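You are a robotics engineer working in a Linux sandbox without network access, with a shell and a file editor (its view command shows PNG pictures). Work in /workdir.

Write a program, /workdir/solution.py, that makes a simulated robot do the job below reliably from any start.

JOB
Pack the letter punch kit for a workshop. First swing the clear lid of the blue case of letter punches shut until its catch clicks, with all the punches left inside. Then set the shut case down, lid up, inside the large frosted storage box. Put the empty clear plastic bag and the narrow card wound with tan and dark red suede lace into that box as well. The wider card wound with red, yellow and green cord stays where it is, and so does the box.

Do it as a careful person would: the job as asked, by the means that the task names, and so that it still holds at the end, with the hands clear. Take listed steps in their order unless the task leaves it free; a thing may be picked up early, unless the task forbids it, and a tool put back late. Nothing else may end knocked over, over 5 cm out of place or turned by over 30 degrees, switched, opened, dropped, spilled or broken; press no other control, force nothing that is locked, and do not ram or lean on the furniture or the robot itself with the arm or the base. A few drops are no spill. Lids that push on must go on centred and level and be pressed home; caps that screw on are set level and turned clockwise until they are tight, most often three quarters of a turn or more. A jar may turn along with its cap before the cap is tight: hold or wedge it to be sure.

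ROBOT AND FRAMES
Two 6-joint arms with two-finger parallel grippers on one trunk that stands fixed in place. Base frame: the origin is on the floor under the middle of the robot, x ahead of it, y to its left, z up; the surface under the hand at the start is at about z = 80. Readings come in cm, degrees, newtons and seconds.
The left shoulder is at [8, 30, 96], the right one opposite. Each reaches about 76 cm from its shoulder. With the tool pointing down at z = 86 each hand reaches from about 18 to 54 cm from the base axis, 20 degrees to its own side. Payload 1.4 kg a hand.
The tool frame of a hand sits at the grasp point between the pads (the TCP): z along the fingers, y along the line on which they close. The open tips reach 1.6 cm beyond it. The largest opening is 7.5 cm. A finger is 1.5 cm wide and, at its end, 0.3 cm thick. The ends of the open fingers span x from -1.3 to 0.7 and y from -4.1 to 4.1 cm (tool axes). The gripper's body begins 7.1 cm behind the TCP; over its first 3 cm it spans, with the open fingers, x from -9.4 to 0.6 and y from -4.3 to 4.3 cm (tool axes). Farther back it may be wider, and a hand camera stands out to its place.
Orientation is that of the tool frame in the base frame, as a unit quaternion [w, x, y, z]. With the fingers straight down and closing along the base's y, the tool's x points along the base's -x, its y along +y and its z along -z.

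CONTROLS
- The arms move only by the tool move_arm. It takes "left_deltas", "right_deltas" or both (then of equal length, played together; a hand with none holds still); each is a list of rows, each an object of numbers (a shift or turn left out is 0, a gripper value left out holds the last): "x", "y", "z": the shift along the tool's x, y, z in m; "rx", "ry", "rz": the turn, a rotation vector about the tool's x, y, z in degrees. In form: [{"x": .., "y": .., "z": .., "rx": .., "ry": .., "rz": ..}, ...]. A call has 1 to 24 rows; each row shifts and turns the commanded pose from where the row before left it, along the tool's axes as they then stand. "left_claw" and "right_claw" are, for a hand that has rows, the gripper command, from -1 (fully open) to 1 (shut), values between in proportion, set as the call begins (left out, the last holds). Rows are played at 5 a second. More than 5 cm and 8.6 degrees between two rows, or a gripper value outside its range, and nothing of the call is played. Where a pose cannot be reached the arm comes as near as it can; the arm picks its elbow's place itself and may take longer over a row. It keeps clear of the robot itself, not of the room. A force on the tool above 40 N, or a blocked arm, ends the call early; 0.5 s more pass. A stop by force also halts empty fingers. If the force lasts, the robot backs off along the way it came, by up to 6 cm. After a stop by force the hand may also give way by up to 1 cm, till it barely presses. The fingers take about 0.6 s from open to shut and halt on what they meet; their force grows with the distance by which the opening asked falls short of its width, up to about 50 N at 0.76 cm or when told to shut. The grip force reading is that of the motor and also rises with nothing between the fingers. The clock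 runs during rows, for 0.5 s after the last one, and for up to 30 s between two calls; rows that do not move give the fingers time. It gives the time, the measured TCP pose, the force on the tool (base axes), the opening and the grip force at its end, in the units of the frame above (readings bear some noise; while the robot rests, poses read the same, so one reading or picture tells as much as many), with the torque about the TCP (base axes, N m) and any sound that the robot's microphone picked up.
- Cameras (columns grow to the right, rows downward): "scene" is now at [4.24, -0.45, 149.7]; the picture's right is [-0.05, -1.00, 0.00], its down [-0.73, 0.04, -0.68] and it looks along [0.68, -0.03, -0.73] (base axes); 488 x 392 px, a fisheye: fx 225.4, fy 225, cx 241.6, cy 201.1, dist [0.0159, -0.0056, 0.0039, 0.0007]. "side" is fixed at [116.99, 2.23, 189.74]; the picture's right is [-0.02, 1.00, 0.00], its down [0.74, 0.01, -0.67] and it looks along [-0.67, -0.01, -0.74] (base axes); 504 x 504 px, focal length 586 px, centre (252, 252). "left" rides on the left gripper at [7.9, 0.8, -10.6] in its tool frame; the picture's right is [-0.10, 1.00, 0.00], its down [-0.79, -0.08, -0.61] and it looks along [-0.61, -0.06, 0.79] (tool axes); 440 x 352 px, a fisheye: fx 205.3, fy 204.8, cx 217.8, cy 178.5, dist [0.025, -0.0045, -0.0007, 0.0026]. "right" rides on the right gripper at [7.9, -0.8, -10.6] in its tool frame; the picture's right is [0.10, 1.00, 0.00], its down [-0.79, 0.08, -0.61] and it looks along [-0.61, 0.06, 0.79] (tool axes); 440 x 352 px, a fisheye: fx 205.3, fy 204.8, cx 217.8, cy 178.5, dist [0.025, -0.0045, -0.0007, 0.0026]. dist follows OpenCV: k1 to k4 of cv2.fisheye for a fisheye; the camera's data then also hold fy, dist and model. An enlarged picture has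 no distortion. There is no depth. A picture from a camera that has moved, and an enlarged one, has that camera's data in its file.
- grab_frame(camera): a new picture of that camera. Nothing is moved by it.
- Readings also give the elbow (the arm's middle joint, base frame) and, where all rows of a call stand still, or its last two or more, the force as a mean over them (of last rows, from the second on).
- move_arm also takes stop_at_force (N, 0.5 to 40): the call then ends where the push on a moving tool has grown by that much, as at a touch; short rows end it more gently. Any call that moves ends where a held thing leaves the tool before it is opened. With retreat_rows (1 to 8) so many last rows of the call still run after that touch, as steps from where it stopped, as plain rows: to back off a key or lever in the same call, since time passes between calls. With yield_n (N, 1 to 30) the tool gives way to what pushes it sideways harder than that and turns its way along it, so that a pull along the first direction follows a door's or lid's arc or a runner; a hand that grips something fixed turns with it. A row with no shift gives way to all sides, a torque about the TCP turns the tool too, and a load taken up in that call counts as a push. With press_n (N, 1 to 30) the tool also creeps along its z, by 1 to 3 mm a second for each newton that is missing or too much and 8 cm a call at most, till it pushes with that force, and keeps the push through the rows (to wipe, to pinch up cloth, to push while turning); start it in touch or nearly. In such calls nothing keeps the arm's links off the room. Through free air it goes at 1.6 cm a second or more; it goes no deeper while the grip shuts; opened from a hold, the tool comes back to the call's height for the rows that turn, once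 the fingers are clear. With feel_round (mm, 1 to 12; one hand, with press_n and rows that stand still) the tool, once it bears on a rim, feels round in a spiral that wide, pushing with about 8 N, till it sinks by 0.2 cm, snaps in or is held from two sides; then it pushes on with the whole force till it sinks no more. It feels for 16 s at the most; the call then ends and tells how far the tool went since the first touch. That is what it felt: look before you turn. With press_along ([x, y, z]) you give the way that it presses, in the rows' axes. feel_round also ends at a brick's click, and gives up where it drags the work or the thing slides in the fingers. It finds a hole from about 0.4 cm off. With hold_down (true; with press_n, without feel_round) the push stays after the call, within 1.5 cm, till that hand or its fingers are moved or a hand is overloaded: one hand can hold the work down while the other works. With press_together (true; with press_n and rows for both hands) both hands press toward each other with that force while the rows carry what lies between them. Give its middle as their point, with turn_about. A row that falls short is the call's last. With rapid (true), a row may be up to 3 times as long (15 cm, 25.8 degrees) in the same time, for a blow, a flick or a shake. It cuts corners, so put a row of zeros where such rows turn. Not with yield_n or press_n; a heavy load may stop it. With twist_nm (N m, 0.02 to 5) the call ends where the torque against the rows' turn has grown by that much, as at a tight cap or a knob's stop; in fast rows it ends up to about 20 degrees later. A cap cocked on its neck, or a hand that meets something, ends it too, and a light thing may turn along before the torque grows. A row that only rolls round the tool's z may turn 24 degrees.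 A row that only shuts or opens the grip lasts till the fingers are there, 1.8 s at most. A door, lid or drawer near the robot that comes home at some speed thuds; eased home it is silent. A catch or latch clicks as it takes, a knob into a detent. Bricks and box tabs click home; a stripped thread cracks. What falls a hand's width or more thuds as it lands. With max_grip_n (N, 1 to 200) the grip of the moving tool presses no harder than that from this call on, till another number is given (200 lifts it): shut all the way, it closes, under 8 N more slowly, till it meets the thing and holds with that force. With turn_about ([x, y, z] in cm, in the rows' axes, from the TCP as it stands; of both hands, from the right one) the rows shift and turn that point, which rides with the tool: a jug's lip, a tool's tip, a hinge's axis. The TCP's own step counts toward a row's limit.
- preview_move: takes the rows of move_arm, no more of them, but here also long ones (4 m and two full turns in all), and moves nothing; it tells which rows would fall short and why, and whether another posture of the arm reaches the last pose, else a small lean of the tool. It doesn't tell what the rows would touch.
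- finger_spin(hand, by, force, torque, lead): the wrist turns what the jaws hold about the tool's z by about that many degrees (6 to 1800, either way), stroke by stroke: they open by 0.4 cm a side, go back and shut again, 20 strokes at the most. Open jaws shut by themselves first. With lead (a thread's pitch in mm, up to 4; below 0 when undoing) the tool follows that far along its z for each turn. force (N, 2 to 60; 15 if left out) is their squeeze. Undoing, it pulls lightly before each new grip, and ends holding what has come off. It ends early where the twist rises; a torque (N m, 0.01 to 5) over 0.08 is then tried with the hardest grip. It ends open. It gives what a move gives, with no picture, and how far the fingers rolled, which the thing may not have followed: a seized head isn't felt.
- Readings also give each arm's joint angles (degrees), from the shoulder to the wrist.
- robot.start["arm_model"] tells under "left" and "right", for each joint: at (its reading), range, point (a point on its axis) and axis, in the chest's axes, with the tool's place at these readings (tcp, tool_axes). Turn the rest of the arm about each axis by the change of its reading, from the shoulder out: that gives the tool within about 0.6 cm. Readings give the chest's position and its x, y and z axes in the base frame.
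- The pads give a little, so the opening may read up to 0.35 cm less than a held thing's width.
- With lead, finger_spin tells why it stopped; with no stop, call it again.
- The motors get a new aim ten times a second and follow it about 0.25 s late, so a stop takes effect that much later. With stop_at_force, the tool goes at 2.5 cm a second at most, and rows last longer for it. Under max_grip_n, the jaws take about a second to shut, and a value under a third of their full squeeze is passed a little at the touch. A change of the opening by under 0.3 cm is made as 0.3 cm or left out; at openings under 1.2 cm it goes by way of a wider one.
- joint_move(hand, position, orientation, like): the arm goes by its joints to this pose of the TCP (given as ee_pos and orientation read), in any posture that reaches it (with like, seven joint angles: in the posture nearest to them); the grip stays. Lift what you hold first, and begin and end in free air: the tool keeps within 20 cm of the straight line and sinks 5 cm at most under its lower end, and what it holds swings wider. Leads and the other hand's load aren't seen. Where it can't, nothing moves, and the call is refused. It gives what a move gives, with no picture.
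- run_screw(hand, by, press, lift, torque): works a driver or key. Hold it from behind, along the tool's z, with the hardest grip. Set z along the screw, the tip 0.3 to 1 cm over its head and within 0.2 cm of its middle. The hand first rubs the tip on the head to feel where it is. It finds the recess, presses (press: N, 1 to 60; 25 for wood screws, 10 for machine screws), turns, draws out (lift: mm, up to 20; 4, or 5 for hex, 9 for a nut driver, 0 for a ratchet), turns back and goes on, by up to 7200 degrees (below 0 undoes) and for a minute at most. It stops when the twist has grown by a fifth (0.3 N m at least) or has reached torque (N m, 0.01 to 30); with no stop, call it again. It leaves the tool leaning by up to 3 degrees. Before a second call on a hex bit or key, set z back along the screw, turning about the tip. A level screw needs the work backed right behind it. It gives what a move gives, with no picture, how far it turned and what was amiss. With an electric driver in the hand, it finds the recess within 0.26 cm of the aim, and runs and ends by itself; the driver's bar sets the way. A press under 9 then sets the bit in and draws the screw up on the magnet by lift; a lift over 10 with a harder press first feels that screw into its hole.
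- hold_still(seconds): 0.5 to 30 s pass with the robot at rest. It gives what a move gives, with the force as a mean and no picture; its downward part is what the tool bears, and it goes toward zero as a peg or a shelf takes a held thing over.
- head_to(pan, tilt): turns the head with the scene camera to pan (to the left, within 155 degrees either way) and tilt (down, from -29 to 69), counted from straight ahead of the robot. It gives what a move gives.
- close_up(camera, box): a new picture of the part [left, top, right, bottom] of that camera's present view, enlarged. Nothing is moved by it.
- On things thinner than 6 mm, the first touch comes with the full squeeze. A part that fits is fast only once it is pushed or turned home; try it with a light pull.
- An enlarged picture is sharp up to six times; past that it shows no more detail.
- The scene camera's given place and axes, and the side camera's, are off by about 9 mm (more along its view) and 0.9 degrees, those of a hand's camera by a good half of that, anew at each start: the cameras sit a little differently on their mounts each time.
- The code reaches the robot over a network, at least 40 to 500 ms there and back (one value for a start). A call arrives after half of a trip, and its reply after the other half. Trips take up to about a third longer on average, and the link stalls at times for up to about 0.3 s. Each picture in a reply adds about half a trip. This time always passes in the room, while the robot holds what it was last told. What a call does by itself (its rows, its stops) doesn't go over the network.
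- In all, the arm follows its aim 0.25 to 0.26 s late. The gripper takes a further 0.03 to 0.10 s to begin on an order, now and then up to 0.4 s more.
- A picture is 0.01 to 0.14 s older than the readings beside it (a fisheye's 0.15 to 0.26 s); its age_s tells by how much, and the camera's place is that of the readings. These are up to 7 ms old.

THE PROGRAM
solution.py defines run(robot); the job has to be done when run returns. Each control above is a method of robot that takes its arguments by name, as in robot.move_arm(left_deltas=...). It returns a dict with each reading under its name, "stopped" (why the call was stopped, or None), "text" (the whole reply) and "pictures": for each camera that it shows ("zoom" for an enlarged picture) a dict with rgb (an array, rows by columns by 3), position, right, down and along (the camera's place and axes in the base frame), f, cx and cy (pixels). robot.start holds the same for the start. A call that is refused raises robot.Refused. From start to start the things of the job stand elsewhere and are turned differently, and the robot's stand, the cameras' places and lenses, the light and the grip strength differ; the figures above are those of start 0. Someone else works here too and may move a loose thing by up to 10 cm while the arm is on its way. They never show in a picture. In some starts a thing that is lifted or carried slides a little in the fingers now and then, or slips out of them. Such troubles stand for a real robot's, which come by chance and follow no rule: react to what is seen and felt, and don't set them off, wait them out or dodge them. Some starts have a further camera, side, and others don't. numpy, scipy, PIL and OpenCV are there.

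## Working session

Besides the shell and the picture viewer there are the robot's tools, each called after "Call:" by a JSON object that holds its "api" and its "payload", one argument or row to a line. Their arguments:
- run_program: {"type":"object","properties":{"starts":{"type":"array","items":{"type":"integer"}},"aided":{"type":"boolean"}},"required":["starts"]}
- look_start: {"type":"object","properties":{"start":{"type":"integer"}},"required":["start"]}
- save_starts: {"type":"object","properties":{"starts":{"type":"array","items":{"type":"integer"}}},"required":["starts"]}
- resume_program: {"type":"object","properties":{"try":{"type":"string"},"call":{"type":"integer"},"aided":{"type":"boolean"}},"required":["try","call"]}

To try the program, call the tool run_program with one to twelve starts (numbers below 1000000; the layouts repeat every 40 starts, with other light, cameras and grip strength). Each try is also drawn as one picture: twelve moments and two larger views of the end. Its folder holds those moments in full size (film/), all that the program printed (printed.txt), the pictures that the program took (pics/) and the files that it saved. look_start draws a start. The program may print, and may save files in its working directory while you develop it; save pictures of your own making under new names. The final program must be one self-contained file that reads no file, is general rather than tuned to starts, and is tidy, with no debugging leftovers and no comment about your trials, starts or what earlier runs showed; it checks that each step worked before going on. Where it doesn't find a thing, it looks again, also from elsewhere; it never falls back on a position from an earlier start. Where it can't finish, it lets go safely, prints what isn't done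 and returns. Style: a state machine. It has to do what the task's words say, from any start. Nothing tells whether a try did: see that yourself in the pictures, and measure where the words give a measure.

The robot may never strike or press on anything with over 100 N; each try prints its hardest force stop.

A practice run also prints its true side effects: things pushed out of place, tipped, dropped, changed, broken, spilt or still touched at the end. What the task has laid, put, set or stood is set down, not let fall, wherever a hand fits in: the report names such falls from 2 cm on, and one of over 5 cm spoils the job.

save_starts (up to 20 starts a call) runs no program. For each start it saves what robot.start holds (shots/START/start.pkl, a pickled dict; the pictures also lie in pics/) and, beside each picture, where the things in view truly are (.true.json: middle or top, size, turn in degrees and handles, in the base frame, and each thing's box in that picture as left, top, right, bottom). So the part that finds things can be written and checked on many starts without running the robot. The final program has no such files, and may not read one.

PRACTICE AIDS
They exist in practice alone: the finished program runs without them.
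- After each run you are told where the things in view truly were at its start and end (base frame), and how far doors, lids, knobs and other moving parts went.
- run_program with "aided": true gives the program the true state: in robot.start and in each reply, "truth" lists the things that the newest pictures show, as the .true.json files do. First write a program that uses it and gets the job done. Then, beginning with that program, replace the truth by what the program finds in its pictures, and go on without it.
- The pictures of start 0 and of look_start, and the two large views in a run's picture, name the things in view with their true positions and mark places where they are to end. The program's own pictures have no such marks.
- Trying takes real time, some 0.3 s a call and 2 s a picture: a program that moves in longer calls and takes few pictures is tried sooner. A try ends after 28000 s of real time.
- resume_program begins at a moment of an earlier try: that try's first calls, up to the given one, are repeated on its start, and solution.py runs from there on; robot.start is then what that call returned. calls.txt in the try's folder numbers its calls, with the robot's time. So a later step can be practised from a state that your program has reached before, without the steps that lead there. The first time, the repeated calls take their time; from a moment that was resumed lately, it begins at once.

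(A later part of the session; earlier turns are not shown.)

View /workdir/view/ends.png

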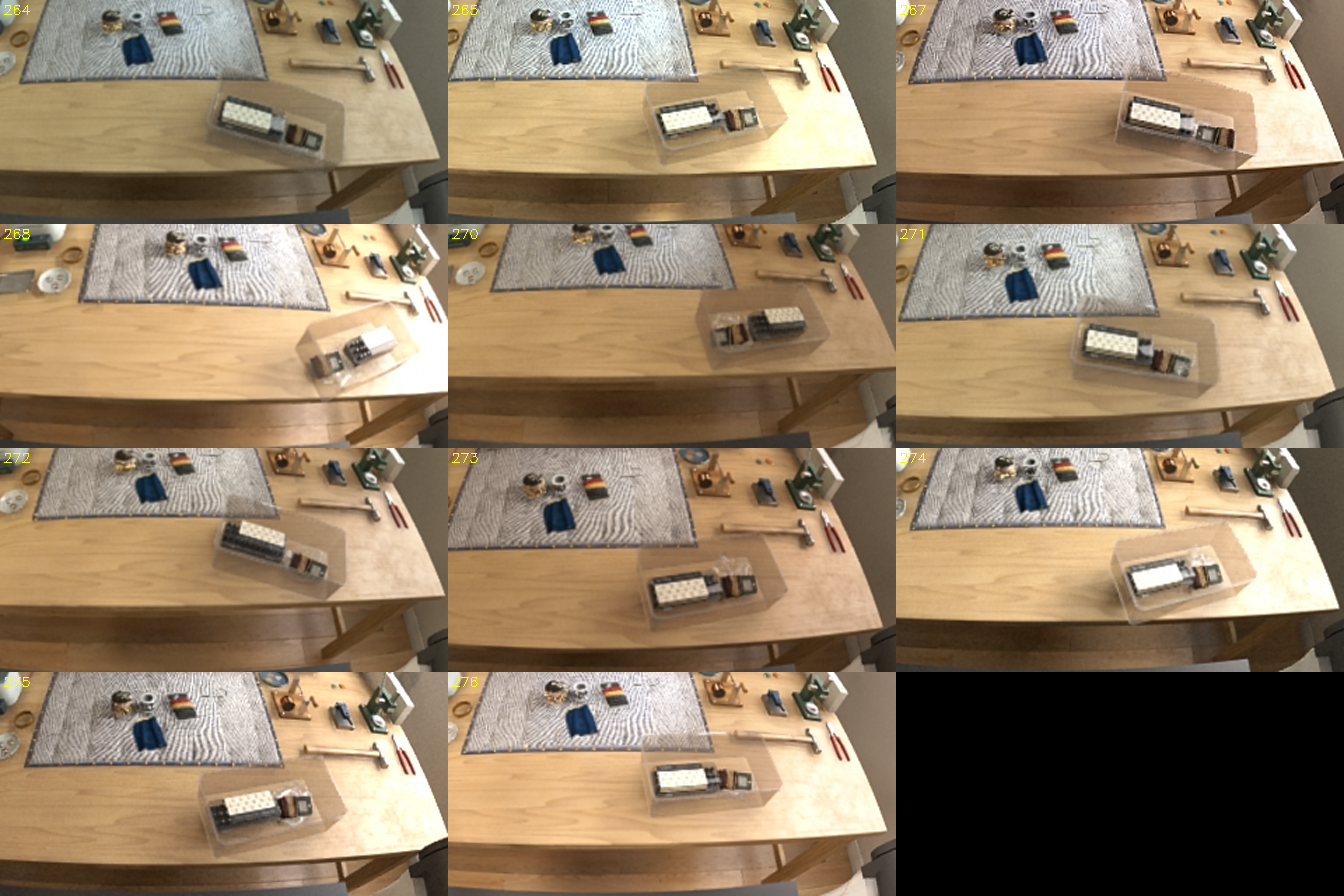

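View /workdir/view/a.png

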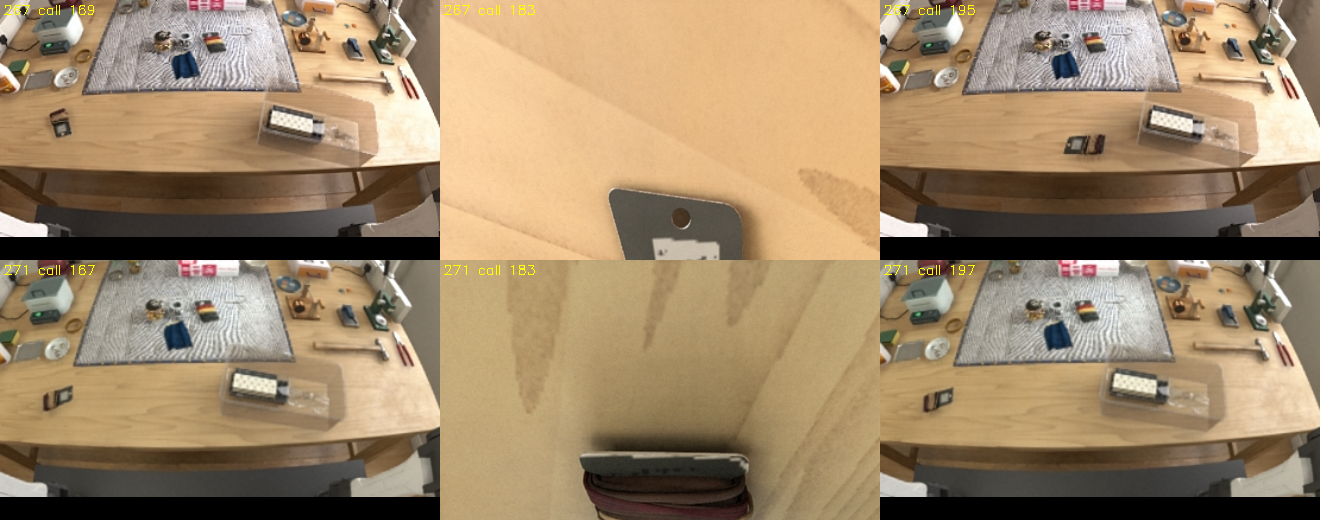

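Call:
{"api": "run_program", "payload": {
  "starts": [277,278,279,280,281,282,283,284,285,286,287,288]
}}

```text
start 277: the program ran to its end; ended at 660 s after 323 calls; force stops 0; side effects: none; picture: runs/046_start277/film.png
truly, at the start (base frame, cm): punch case lid middle [49.1, 5.0, 85.7], turned to 105.0 degrees (shut 0.0, open 105.0); letter punch case middle [42.3, 5.0, 81.4], turned -90.0 degrees; frosted storage box top [37.2, -22.7, 80.3], turned -86.0 degrees; clear cord bag middle [42.5, 24.0, 81.2]; frosted storage box middle [37.2, -22.7, 85.2], turned -86.0 degrees; suede lace card middle [48.4, 50.3, 81.2], turned -80.0 degrees; letter punch middle [40.5, 12.5, 82.6], turned -90.0 degrees; letter punch middle [42.5, 12.5, 82.6], turned -90.0 degrees; letter punch middle [44.5, 12.5, 82.6], turned -90.0 degrees; letter punch middle [40.5, 11.0, 82.6], turned -90.0 degrees; letter punch middle [42.5, 11.0, 82.6], turned -90.0 degrees; letter punch middle [44.5, 11.0, 82.6], turned -90.0 degrees; letter punch middle [40.5, 9.5, 82.6], turned -90.0 degrees; letter punch middle [42.5, 9.5, 82.6], turned -90.0 degrees; letter punch middle [44.5, 9.5, 82.6], turned -90.0 degrees; letter punch middle [40.5, 8.0, 82.6], turned -90.0 degrees
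truly, at the end (base frame, cm): punch case lid middle [36.8, -16.2, 85.1], turned to -0.0 degrees (shut 0.0, open 105.0); letter punch case middle [37.0, -16.1, 81.8], turned 94.0 degrees; frosted storage box top [37.2, -22.7, 80.3], turned -86.0 degrees; clear cord bag middle [38.4, -30.8, 80.8]; frosted storage box middle [37.2, -22.7, 85.2], turned -86.0 degrees; suede lace card middle [37.7, -31.6, 81.8], turned -179.0 degrees
truly, parts that move: punch case lid turns from 0 (shut) to 105 (open) degrees: 105 at the start, -0 to 105 on the way, -0 at the end; coil winder crank turns from 0 (shut) to 360 (open) degrees: 0 at the start, 0 to 0 on the way, 0 at the end; copper wire reel turns from 0 (shut) to 360 (open) degrees: 0 at the start, 0 to 0 on the way, 0 at the end; spray bottle trigger turns from 0 (shut) to 20 (open) degrees: -0 at the start, -0 to -0 on the way, -0 at the end; ultrasonic cleaner lid turns from 0 (shut) to 98 (open) degrees: -0 at the start, -0 to -0 on the way, -0 at the end
The kit is packed.

start 278: the program ran to its end; ended at 517 s after 256 calls; force stops 0; side effects: none; picture: runs/046_start278/film.png
truly, at the start (base frame, cm): punch case lid middle [54.1, 0.0, 85.7], turned to 105.0 degrees (shut 0.0, open 105.0); letter punch case middle [47.3, 0.0, 81.4], turned -90.0 degrees; frosted storage box top [48.7, -32.0, 80.3], turned -97.0 degrees; clear cord bag middle [47.5, 19.0, 81.2]; frosted storage box middle [48.7, -32.0, 85.2], turned -97.0 degrees; suede lace card middle [43.7, 38.8, 81.2], turned -39.0 degrees; letter punch middle [45.5, 7.5, 82.6], turned -90.0 degrees; letter punch middle [47.5, 7.5, 82.6], turned -90.0 degrees; letter punch middle [49.5, 7.5, 82.6], turned -90.0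 degrees; letter punch middle [45.5, 6.0, 82.6], turned -90.0 degrees; letter punch middle [47.5, 6.0, 82.6], turned -90.0 degrees; letter punch middle [49.5, 6.0, 82.6], turned -90.0 degrees; letter punch middle [45.5, 4.5, 82.6], turned -90.0 degrees; letter punch middle [47.5, 4.5, 82.6], turned -90.0 degrees; letter punch middle [45.5, -7.5, 82.6], turned -90.0 degrees; letter punch middle [49.5, 4.5, 82.6], turned -90.0 degrees
truly, at the end (base frame, cm): punch case lid middle [49.2, -26.1, 85.1], turned to -0.0 degrees (shut 0.0, open 105.0); letter punch case middle [49.1, -26.2, 81.8], turned -98.0 degrees; frosted storage box top [48.7, -32.0, 80.3], turned -97.0 degrees; clear cord bag middle [47.3, -39.6, 80.8]; frosted storage box middle [48.7, -32.0, 85.2], turned -97.0 degrees; suede lace card middle [46.7, -41.0, 81.8], turned 170.0 degrees
truly, parts that move: punch case lid turns from 0 (shut) to 105 (open) degrees: 105 at the start, -0 to 105 on the way, -0 at the end; coil winder crank turns from 0 (shut) to 360 (open) degrees: 0 at the start, 0 to 0 on the way, 0 at the end; copper wire reel turns from 0 (shut) to 360 (open) degrees: 0 at the start, 0 to 0 on the way, 0 at the end
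The kit is packed.

start 279: the program ran to its end; ended at 269 s after 139 calls; force stops 0; side effects: none; picture: runs/046_start279/film.png
truly, at the start (base frame, cm): punch case lid middle [49.1, 5.0, 85.7], turned to 105.0 degrees (shut 0.0, open 105.0); letter punch case middle [42.3, 5.0, 81.4], turned -90.0 degrees; frosted storage box top [39.8, -25.3, 80.3], turned -88.0 degrees; clear cord bag middle [42.5, 24.0, 81.2]; frosted storage box middle [39.8, -25.3, 85.2], turned -88.0 degrees; suede lace card middle [37.9, 48.1, 81.2], turned -123.0 degrees; letter punch middle [40.5, 12.5, 82.6], turned -90.0 degrees; letter punch middle [42.5, 12.5, 82.6], turned -90.0 degrees; letter punch middle [44.5, 12.5, 82.6], turned -90.0 degrees; letter punch middle [40.5, 11.0, 82.6], turned -90.0 degrees; letter punch middle [42.5, 11.0, 82.6], turned -90.0 degrees; letter punch middle [44.5, 11.0, 82.6], turned -90.0 degrees; letter punch middle [40.5, 9.5, 82.6], turned -90.0 degrees; letter punch middle [42.5, 9.5, 82.6], turned -90.0 degrees; letter punch middle [44.5, 9.5, 82.6], turned -90.0 degrees; letter punch middle [40.5, 8.0, 82.6], turned -90.0 degrees
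truly, at the end (base frame, cm): punch case lid middle [40.4, -19.0, 85.1], turned to -0.0 degrees (shut 0.0, open 105.0); letter punch case middle [40.2, -19.0, 81.8], turned -87.0 degrees; frosted storage box top [39.8, -25.3, 80.3], turned -88.0 degrees; clear cord bag middle [41.1, -35.2, 82.0]; frosted storage box middle [39.8, -25.3, 85.2], turned -88.0 degrees; suede lace card middle [37.9, 48.1, 81.2], turned -123.0 degrees
truly, parts that move: punch case lid turns from 0 (shut) to 105 (open) degrees: 105 at the start, -0 to 105 on the way, -0 at the end; coil winder crank turns from 0 (shut) to 360 (open) degrees: 0 at the start, 0 to 0 on the way, 0 at the end
The card could not be moved.
Not done: the card was not seen in the box

start 280: the program ran to its end; ended at 629 s after 353 calls; force stops 0; side effects: none; picture: runs/046_start280/film.png
truly, at the start (base frame, cm): punch case lid middle [49.1, 5.0, 85.7], turned to 105.0 degrees (shut 0.0, open 105.0); letter punch case middle [42.3, 5.0, 81.4], turned -90.0 degrees; frosted storage box top [37.9, -24.3, 80.3], turned -93.0 degrees; clear cord bag middle [42.5, 24.0, 81.2]; frosted storage box middle [37.9, -24.3, 85.2], turned -93.0 degrees; suede lace card middle [33.9, 41.3, 81.2], turned -62.0 degrees; letter punch middle [40.5, 12.5, 82.6], turned -90.0 degrees; letter punch middle [42.5, 12.5, 82.6], turned -90.0 degrees; letter punch middle [44.5, 12.5, 82.6], turned -90.0 degrees; letter punch middle [40.5, 11.0, 82.6], turned -90.0 degrees; letter punch middle [42.5, 11.0, 82.6], turned -90.0 degrees; letter punch middle [44.5, 11.0, 82.6], turned -90.0 degrees; letter punch middle [40.5, 9.5, 82.6], turned -90.0 degrees; letter punch middle [42.5, 9.5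, 82.6], turned -90.0 degrees; letter punch middle [44.5, 9.5, 82.6], turned -90.0 degrees; letter punch middle [40.5, 8.0, 82.6], turned -90.0 degrees
truly, at the end (base frame, cm): punch case lid middle [39.1, -16.9, 85.1], turned to -0.0 degrees (shut 0.0, open 105.0); letter punch case middle [39.3, -16.8, 81.8], turned 87.0 degrees; frosted storage box top [38.0, -24.0, 80.3], turned -93.0 degrees; clear cord bag middle [38.0, -32.0, 80.7]; frosted storage box middle [38.0, -24.0, 85.2], turned -93.0 degrees; suede lace card middle [36.8, -32.6, 81.8], turned 177.0 degrees
truly, parts that move: punch case lid turns from 0 (shut) to 105 (open) degrees: 105 at the start, -0 to 105 on the way, -0 at the end
The kit is packed.

start 281: the program ran to its end; ended at 606 s after 323 calls; force stops 0; side effects: none; picture: runs/046_start281/film.png
truly, at the start (base frame, cm): punch case lid middle [49.1, 5.0, 85.7], turned to 105.0 degrees (shut 0.0, open 105.0); letter punch case middle [42.3, 5.0, 81.4], turned -90.0 degrees; frosted storage box top [37.9, -22.9, 80.3], turned 102.0 degrees; clear cord bag middle [42.5, 24.0, 81.2]; frosted storage box middle [37.9, -22.9, 85.2], turned 102.0 degrees; suede lace card middle [46.4, 49.2, 81.2], turned -132.0 degrees; letter punch middle [40.5, 12.5, 82.6], turned -90.0 degrees; letter punch middle [42.5, 12.5, 82.6], turned -90.0 degrees; letter punch middle [44.5, 12.5, 82.6], turned -90.0 degrees; letter punch middle [40.5, 11.0, 82.6], turned -90.0 degrees; letter punch middle [42.5, 11.0, 82.6], turned -90.0 degrees; letter punch middle [44.5, 11.0, 82.6], turned -90.0 degrees; letter punch middle [40.5, 9.5, 82.6], turned -90.0 degrees; letter punch middle [42.5, 9.5, 82.6], turned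 -90.0 degrees; letter punch middle [44.5, 9.5, 82.6], turned -90.0 degrees; letter punch middle [40.5, 8.0, 82.6], turned -90.0 degrees
truly, at the end (base frame, cm): punch case lid middle [36.3, -16.9, 85.1], turned to -0.0 degrees (shut 0.0, open 105.0); letter punch case middle [36.5, -16.8, 81.8], turned 102.0 degrees; clear cord bag middle [38.7, -31.3, 80.9]; frosted storage box middle [37.9, -22.9, 85.2], turned 102.0 degrees; suede lace card middle [39.6, -31.6, 81.9], turned -171.0 degrees
truly, parts that move: punch case lid turns from 0 (shut) to 105 (open) degrees: 105 at the start, -0 to 105 on the way, -0 at the end; coil winder crank turns from 0 (shut) to 360 (open) degrees: 0 at the start, 0 to 0 on the way, 0 at the end; copper wire reel turns from 0 (shut) to 360 (open) degrees: 0 at the start, 0 to 0 on the way, 0 at the end; spray bottle trigger turns from 0 (shut) to 20 (open) degrees: -0 at the start, -0 to -0 on the way, -0 at the end; ultrasonic cleaner start key slides from 0 (shut) to 2 (open) mm: -0 at the start, -0 to -0 on the way, -0 at the end
The kit is packed.

start 282: the program ran to its end; ended at 572 s after 305 calls; force stops 0; side effects: none; picture: runs/046_start282/film.png
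truly, at the start (base frame, cm): punch case lid middle [49.1, 5.0, 85.7], turned to 105.0 degrees (shut 0.0, open 105.0); letter punch case middle [42.3, 5.0, 81.4], turned -90.0 degrees; frosted storage box top [40.8, -27.8, 80.3], turned -91.0 degrees; clear cord bag middle [42.5, 24.0, 81.2]; frosted storage box middle [40.8, -27.8, 85.2], turned -91.0 degrees; suede lace card middle [44.3, 43.9, 81.2], turned -1.0 degrees; letter punch middle [40.5, 12.5, 82.6], turned -90.0 degrees; letter punch middle [42.5, 12.5, 82.6], turned -90.0 degrees; letter punch middle [44.5, 12.5, 82.6], turned -90.0 degrees; letter punch middle [40.5, 11.0, 82.6], turned -90.0 degrees; letter punch middle [42.5, 11.0, 82.6], turned -90.0 degrees; letter punch middle [44.5, 11.0, 82.6], turned -90.0 degrees; letter punch middle [40.5, 9.5, 82.6], turned -90.0 degrees; letter punch middle [42.5, 9.5, 82.6], turned -90.0 degrees; letter punch middle [44.5, 9.5, 82.6], turned -90.0 degrees; letter punch middle [40.5, 8.0, 82.6], turned -90.0 degrees
truly, at the end (base frame, cm): punch case lid middle [39.5, -21.5, 85.1], turned to -0.0 degrees (shut 0.0, open 105.0); letter punch case middle [39.3, -21.6, 81.8], turned -90.0 degrees; frosted storage box top [40.8, -27.8, 80.3], turned -91.0 degrees; clear cord bag middle [41.6, -36.9, 80.7]; frosted storage box middle [40.8, -27.8, 85.2], turned -91.0 degrees; suede lace card middle [41.3, -36.6, 81.9], turned 176.0 degrees; letter punch middle [37.5, -29.1, 83.0], turned -90.0 degrees
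truly, parts that move: punch case lid turns from 0 (shut) to 105 (open) degrees: 105 at the start, -0 to 105 on the way, -0 at the end; coil winder crank turns from 0 (shut) to 360 (open) degrees: 0 at the start, 0 to 0 on the way, 0 at the end; copper wire reel turns from 0 (shut) to 360 (open) degrees: 0 at the start, 0 to 0 on the way, 0 at the end; ultrasonic cleaner start key slides from 0 (shut) to 2 (open) mm: -0 at the start, -0 to -0 on the way, -0 at the end; spray bottle trigger turns from 0 (shut) to 20 (open) degrees: -0 at the start, -0 to -0 on the way, -0 at the end
The kit is packed.

start 283: the program ran to its end; ended at 413 s after 219 calls; force stops 0; side effects: none; picture: runs/046_start283/film.png
truly, at the start (base frame, cm): punch case lid middle [49.1, -15.0, 85.7], turned to 105.0 degrees (shut 0.0, open 105.0); letter punch case middle [42.3, -15.0, 81.4], turned -90.0 degrees; frosted storage box top [37.8, -55.5, 80.3], turned 85.0 degrees; clear cord bag middle [42.5, 4.0, 81.2]; frosted storage box middle [37.8, -55.5, 85.2], turned 85.0 degrees; suede lace card middle [48.9, 23.7, 81.2], turned 69.0 degrees; letter punch middle [40.5, -22.5, 82.6], turned -90.0 degrees; letter punch middle [42.5, -22.5, 82.6], turned -90.0 degrees; letter punch middle [40.5, -21.0, 82.6], turned -90.0 degrees; letter punch middle [42.5, -21.0, 82.6], turned -90.0 degrees; letter punch middle [40.5, -19.5, 82.6], turned -90.0 degrees; letter punch middle [42.5, -19.5, 82.6], turned -90.0 degrees; letter punch middle [44.5, -19.5, 82.6], turned -90.0 degrees; letter punch middle [40.5, -18.0, 82.6], turned -90.0 degrees; letter punch middle [42.5, -18.0, 82.6], turned -90.0 degrees; letter punch middle [44.5, -18.0, 82.6], turned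 -90.0 degrees
truly, at the end (base frame, cm): punch case lid middle [36.2, -61.0, 85.1], turned to -0.0 degrees (shut 0.0, open 105.0); letter punch case middle [36.4, -61.0, 81.8], turned 84.0 degrees; frosted storage box top [37.8, -55.5, 80.3], turned 85.0 degrees; clear cord bag middle [41.7, -46.4, 81.7]; frosted storage box middle [37.8, -55.5, 85.2], turned 85.0 degrees; suede lace card middle [38.5, -45.5, 81.9], turned 174.0 degrees; letter punch middle [34.8, -54.7, 83.0], turned 84.0 degrees; letter punch middle [34.9, -53.3, 83.0], turned 84.0 degrees; letter punch middle [34.6, -56.2, 83.0], turned 84.0 degrees; letter punch middle [34.5, -57.7, 83.0], turned 84.0 degrees; letter punch middle [34.3, -59.2, 83.0], turned 84.0 degrees; letter punch middle [34.2, -60.7, 83.0], turned 84.0 degrees; letter punch middle [34.0, -62.2, 83.0], turned 84.0 degrees; letter punch middle [36.8, -55.0, 83.0], turned 84.0 degrees; letter punch middle [36.9, -53.5, 83.0], turned 84.0 degrees; letter punch middle [36.7, -56.5, 83.0], turned 84.0 degrees
truly, parts that move: punch case lid turns from 0 (shut) to 105 (open) degrees: 105 at the start, -0 to 105 on the way, -0 at the end; coil winder crank turns from 0 (shut) to 360 (open) degrees: 0 at the start, 0 to 0 on the way, 0 at the end; copper wire reel turns from 0 (shut) to 360 (open) degrees: 0 at the start, 0 to 0 on the way, 0 at the end; spray bottle trigger turns from 0 (shut) to 20 (open) degrees: -0 at the start, -0 to -0 on the way, -0 at the end; ultrasonic cleaner start key slides from 0 (shut) to 2 (open) mm: -0 at the start, -0 to -0 on the way, -0 at the end
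The kit is packed.

start 284: the program ran to its end; ended at 550 s after 281 calls; force stops 0; side effects: none; picture: runs/046_start284/film.png
truly, at the start (base frame, cm): punch case lid middle [49.1, 5.0, 85.7], turned to 105.0 degrees (shut 0.0, open 105.0); letter punch case middle [42.3, 5.0, 81.4], turned -90.0 degrees; frosted storage box top [38.6, -25.6, 80.3], turned -72.0 degrees; clear cord bag middle [42.5, 24.0, 81.2]; frosted storage box middle [38.6, -25.6, 85.2], turned -72.0 degrees; suede lace card middle [50.0, 43.0, 81.2], turned 178.0 degrees; letter punch middle [40.5, 12.5, 82.6], turned -90.0 degrees; letter punch middle [42.5, 12.5, 82.6], turned -90.0 degrees; letter punch middle [44.5, 12.5, 82.6], turned -90.0 degrees; letter punch middle [40.5, 11.0, 82.6], turned -90.0 degrees; letter punch middle [42.5, 11.0, 82.6], turned -90.0 degrees; letter punch middle [44.5, 11.0, 82.6], turned -90.0 degrees; letter punch middle [40.5, 9.5, 82.6], turned -90.0 degrees; letter punch middle [42.5, 9.5, 82.6], turned -90.0 degrees; letter punch middle [44.5, 9.5, 82.6], turned -90.0 degrees; letter punch middle [40.5, 8.0, 82.6], turned -90.0 degrees
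truly, at the end (base frame, cm): punch case lid middle [40.8, -32.2, 85.1], turned to -0.0 degrees (shut 0.0, open 105.0); letter punch case middle [40.9, -32.1, 81.8], turned 109.0 degrees; frosted storage box top [38.6, -25.6, 80.3], turned -72.0 degrees; clear cord bag middle [36.6, -16.3, 80.9]; frosted storage box middle [38.6, -25.6, 85.2], turned -72.0 degrees; suede lace card middle [36.6, -16.8, 81.1], turned 21.0 degrees
truly, parts that move: punch case lid turns from 0 (shut) to 105 (open) degrees: 105 at the start, -0 to 105 on the way, -0 at the end; coil winder crank turns from 0 (shut) to 360 (open) degrees: 0 at the start, 0 to 0 on the way, 0 at the end; copper wire reel turns from 0 (shut) to 360 (open) degrees: 0 at the start, 0 to 0 on the way, 0 at the end; spray bottle trigger turns from 0 (shut) to 20 (open) degrees: -0 at the start, -0 to -0 on the way, -0 at the end; ultrasonic cleaner lid turns from 0 (shut) to 98 (open) degrees: -0 at the start, -0 to -0 on the way, -0 at the end; ultrasonic cleaner start key slides from 0 (shut) to 2 (open) mm: -0 at the start, -0 to -0 on the way, -0 at the end
The kit is packed.

start 285: the program ran to its end; ended at 672 s after 336 calls; force stops 0; side effects: none; picture: runs/046_start285/film.png
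truly, at the start (base frame, cm): punch case lid middle [49.1, 5.0, 85.7], turned to 105.0 degrees (shut 0.0, open 105.0); letter punch case middle [42.3, 5.0, 81.4], turned -90.0 degrees; frosted storage box top [39.5, -27.2, 80.3], turned 106.0 degrees; clear cord bag middle [42.5, 24.0, 81.2]; frosted storage box middle [39.5, -27.2, 85.2], turned 106.0 degrees; suede lace card middle [38.3, 45.8, 81.2], turned -118.0 degrees; letter punch middle [40.5, 12.5, 82.6], turned -90.0 degrees; letter punch middle [42.5, 12.5, 82.6], turned -90.0 degrees; letter punch middle [44.5, 12.5, 82.6], turned -90.0 degrees; letter punch middle [40.5, 11.0, 82.6], turned -90.0 degrees; letter punch middle [42.5, 11.0, 82.6], turned -90.0 degrees; letter punch middle [44.5, 11.0, 82.6], turned -90.0 degrees; letter punch middle [40.5, 9.5, 82.6], turned -90.0 degrees; letter punch middle [42.5, 9.5, 82.6], turned -90.0 degrees; letter punch middle [44.5, 9.5, 82.6], turned -90.0 degrees; letter punch middle [40.5, 8.0, 82.6], turned -90.0 degrees
truly, at the end (base frame, cm): punch case lid middle [37.4, -21.6, 85.1], turned to -0.0 degrees (shut 0.0, open 105.0); letter punch case middle [37.6, -21.5, 81.8], turned 106.0 degrees; frosted storage box top [39.5, -27.2, 80.3], turned 106.0 degrees; clear cord bag middle [42.3, -35.3, 80.8]; frosted storage box middle [39.5, -27.2, 85.2], turned 106.0 degrees; suede lace card middle [41.9, -36.1, 81.8], turned -165.0 degrees; letter punch middle [37.5, -29.3, 83.0], turned 106.0 degrees; letter punch middle [37.1, -27.9, 83.0], turned 106.0 degrees; letter punch middle [36.7, -26.4, 83.0], turned 106.0 degrees
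truly, parts that move: punch case lid turns from 0 (shut) to 105 (open) degrees: 105 at the start, -0 to 105 on the way, -0 at the end; coil winder crank turns from 0 (shut) to 360 (open) degrees: 0 at the start, 0 to 0 on the way, 0 at the end; copper wire reel turns from 0 (shut) to 360 (open) degrees: 0 at the start, 0 to 0 on the way, 0 at the end; spray bottle trigger turns from 0 (shut) to 20 (open) degrees: -0 at the start, -0 to -0 on the way, -0 at the end
The kit is packed.

start 286: the program ran to its end; ended at 435 s after 233 calls; force stops 0; side effects: none; picture: runs/046_start286/film.png
truly, at the start (base frame, cm): punch case lid middle [49.1, -5.0, 85.7], turned to 105.0 degrees (shut 0.0, open 105.0); letter punch case middle [42.3, -5.0, 81.4], turned -90.0 degrees; frosted storage box top [40.1, -44.4, 80.3], turned -121.0 degrees; clear cord bag middle [42.5, 14.0, 81.2]; frosted storage box middle [40.1, -44.4, 85.2], turned -121.0 degrees; suede lace card middle [34.4, 28.0, 81.2], turned 37.0 degrees; letter punch middle [40.5, -12.5, 82.6], turned -90.0 degrees; letter punch middle [42.5, -12.5, 82.6], turned -90.0 degrees; letter punch middle [40.5, -11.0, 82.6], turned -90.0 degrees; letter punch middle [44.5, -12.5, 82.6], turned -90.0 degrees; letter punch middle [42.5, -11.0, 82.6], turned -90.0 degrees; letter punch middle [40.5, -9.5, 82.6], turned -90.0 degrees; letter punch middle [44.5, -11.0, 82.6], turned -90.0 degrees; letter punch middle [42.5, -9.5, 82.6], turned -90.0 degrees; letter punch middle [40.5, -8.0, 82.6], turned -90.0 degrees; letter punch middle [44.5, -9.5, 82.6], turned -90.0 degrees
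truly, at the end (base frame, cm): punch case lid middle [44.6, -39.9, 85.1], turned to -0.0 degrees (shut 0.0, open 105.0); letter punch case middle [44.5, -39.8, 81.8], turned -122.0 degrees; frosted storage box top [40.1, -44.4, 80.3], turned -121.0 degrees; clear cord bag middle [35.0, -52.2, 80.9]; frosted storage box middle [40.1, -44.4, 85.2], turned -121.0 degrees; suede lace card middle [36.1, -51.8, 81.8], turned 144.0 degrees; letter punch middle [38.9, -45.3, 83.0], turned -122.0 degrees; letter punch middle [39.7, -44.0, 83.0], turned -122.0 degrees; letter punch middle [40.7, -46.3, 83.0], turned -122.0 degrees; letter punch middle [40.5, -42.7, 83.0], turned -122.0 degrees; letter punch middle [41.5, -45.0, 83.0], turned -122.0 degrees; letter punch middle [42.4, -47.4, 83.0], turned -122.0 degrees; letter punch middle [41.3, -41.4, 83.0], turned -122.0 degrees; letter punch middle [42.2, -43.8, 83.0], turned -122.0 degrees; letter punch middle [43.2, -46.1, 83.0], turned -122.0 degrees; letter punch middle [42.1, -40.2, 83.0], turned -122.0 degrees
truly, parts that move: punch case lid turns from 0 (shut) to 105 (open) degrees: 105 at the start, -0 to 105 on the way, -0 at the end; coil winder crank turns from 0 (shut) to 360 (open) degrees: 0 at the start, 0 to 0 on the way, 0 at the end; copper wire reel turns from 0 (shut) to 360 (open) degrees: 0 at the start, 0 to 0 on the way, 0 at the end
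The kit is packed.

start 287: the program ran to its end; ended at 612 s after 346 calls; force stops 0; side effects: none; picture: runs/046_start287/film.png
truly, at the start (base frame, cm): punch case lid middle [49.1, 5.0, 85.7], turned to 105.0 degrees (shut 0.0, open 105.0); letter punch case middle [42.3, 5.0, 81.4], turned -90.0 degrees; frosted storage box top [37.7, -22.8, 80.3], turned -86.0 degrees; clear cord bag middle [42.5, 24.0, 81.2]; frosted storage box middle [37.7, -22.8, 85.2], turned -86.0 degrees; suede lace card middle [47.9, 49.5, 81.2], turned -175.0 degrees; letter punch middle [40.5, 12.5, 82.6], turned -90.0 degrees; letter punch middle [42.5, 12.5, 82.6], turned -90.0 degrees; letter punch middle [44.5, 12.5, 82.6], turned -90.0 degrees; letter punch middle [40.5, 11.0, 82.6], turned -90.0 degrees; letter punch middle [42.5, 11.0, 82.6], turned -90.0 degrees; letter punch middle [44.5, 11.0, 82.6], turned -90.0 degrees; letter punch middle [40.5, 9.5, 82.6], turned -90.0 degrees; letter punch middle [42.5, 9.5, 82.6], turned -90.0 degrees; letter punch middle [44.5, 9.5, 82.6], turned -90.0 degrees; letter punch middle [40.5, 8.0, 82.6], turned -90.0 degrees
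truly, at the end (base frame, cm): punch case lid middle [37.1, -16.8, 85.1], turned to -0.0 degrees (shut 0.0, open 105.0); letter punch case middle [37.3, -16.7, 81.8], turned 94.0 degrees; frosted storage box top [37.7, -22.8, 80.3], turned -86.0 degrees; clear cord bag middle [41.4, -33.8, 81.0]; frosted storage box middle [37.7, -22.8, 85.2], turned -86.0 degrees; suede lace card middle [38.4, -31.5, 81.8], turned -179.0 degrees; letter punch middle [35.6, -24.4, 83.0], turned 94.0 degrees
truly, parts that move: punch case lid turns from 0 (shut) to 105 (open) degrees: 105 at the start, -0 to 105 on the way, -0 at the end; coil winder crank turns from 0 (shut) to 360 (open) degrees: 0 at the start, 0 to 0 on the way, 0 at the end; copper wire reel turns from 0 (shut) to 360 (open) degrees: 0 at the start, 0 to 0 on the way, 0 at the end; spray bottle trigger turns from 0 (shut) to 20 (open) degrees: -0 at the start, -0 to -0 on the way, -0 at the end; ultrasonic cleaner start key slides from 0 (shut) to 2 (open) mm: -0 at the start, -0 to -0 on the way, -0 at the end
The kit is packed.

start 288: the program ran to its end; ended at 441 s after 244 calls; force stops 0; side effects: none; picture: runs/046_start288/film.png
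truly, at the start (base frame, cm): punch case lid middle [44.1, 0.0, 85.7], turned to 105.0 degrees (shut 0.0, open 105.0); letter punch case middle [37.3, 0.0, 81.4], turned -90.0 degrees; frosted storage box top [37.1, -28.7, 80.3], turned 102.0 degrees; clear cord bag middle [37.5, 19.0, 81.2]; frosted storage box middle [37.1, -28.7, 85.2], turned 102.0 degrees; suede lace card middle [31.4, 43.2, 81.2], turned -143.0 degrees; letter punch middle [39.5, -7.5, 82.6], turned -90.0 degrees; letter punch middle [37.5, -7.5, 82.6], turned -90.0 degrees; letter punch middle [39.5, 7.5, 82.6], turned -90.0 degrees; letter punch middle [37.5, 7.5, 82.6], turned -90.0 degrees; letter punch middle [35.5, -7.5, 82.6], turned -90.0 degrees; copper ring middle [57.2, 44.5, 80.7], turned -90.0 degrees; letter punch middle [35.5, 7.5, 82.6], turned -90.0 degrees; letter punch middle [39.5, -6.0, 82.6], turned -90.0 degrees; letter punch middle [37.5, -6.0, 82.6], turned -90.0 degrees; letter punch middle [39.5, 6.0, 82.6], turned -90.0 degrees
truly, at the end (base frame, cm): punch case lid middle [36.1, -22.3, 85.1], turned to -0.0 degrees (shut 0.0, open 105.0); letter punch case middle [36.3, -22.2, 81.8], turned 102.0 degrees; frosted storage box top [37.1, -28.7, 80.3], turned 102.0 degrees; clear cord bag middle [41.3, -37.5, 80.8]; frosted storage box middle [37.1, -28.7, 85.2], turned 102.0 degrees; suede lace card middle [38.4, -38.0, 82.0], turned 13.0 degrees; letter punch middle [35.6, -30.0, 83.0], turned 102.0 degrees; letter punch middle [35.3, -28.5, 83.0], turned 102.0 degrees; letter punch middle [35.0, -27.1, 83.0], turned 102.0 degrees; letter punch middle [34.7, -25.6, 83.0], turned 102.0 degrees; letter punch middle [34.4, -24.1, 83.0], turned 102.0 degrees
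truly, parts that move: punch case lid turns from 0 (shut) to 105 (open) degrees: 105 at the start, -0 to 105 on the way, -0 at the end; spray bottle trigger turns from 0 (shut) to 20 (open) degrees: -0 at the start, -0 to -0 on the way, -0 at the end; ultrasonic cleaner start key slides from 0 (shut) to 2 (open) mm: -0 at the start, -0 to -0 on the way, -0 at the end; coil winder crank turns from 0 (shut) to 360 (open) degrees: 0 at the start, 0 to 0 on the way, 0 at the end; copper wire reel turns from 0 (shut) to 360 (open) degrees: 0 at the start, 0 to 0 on the way, 0 at the end
The kit is packed.
```

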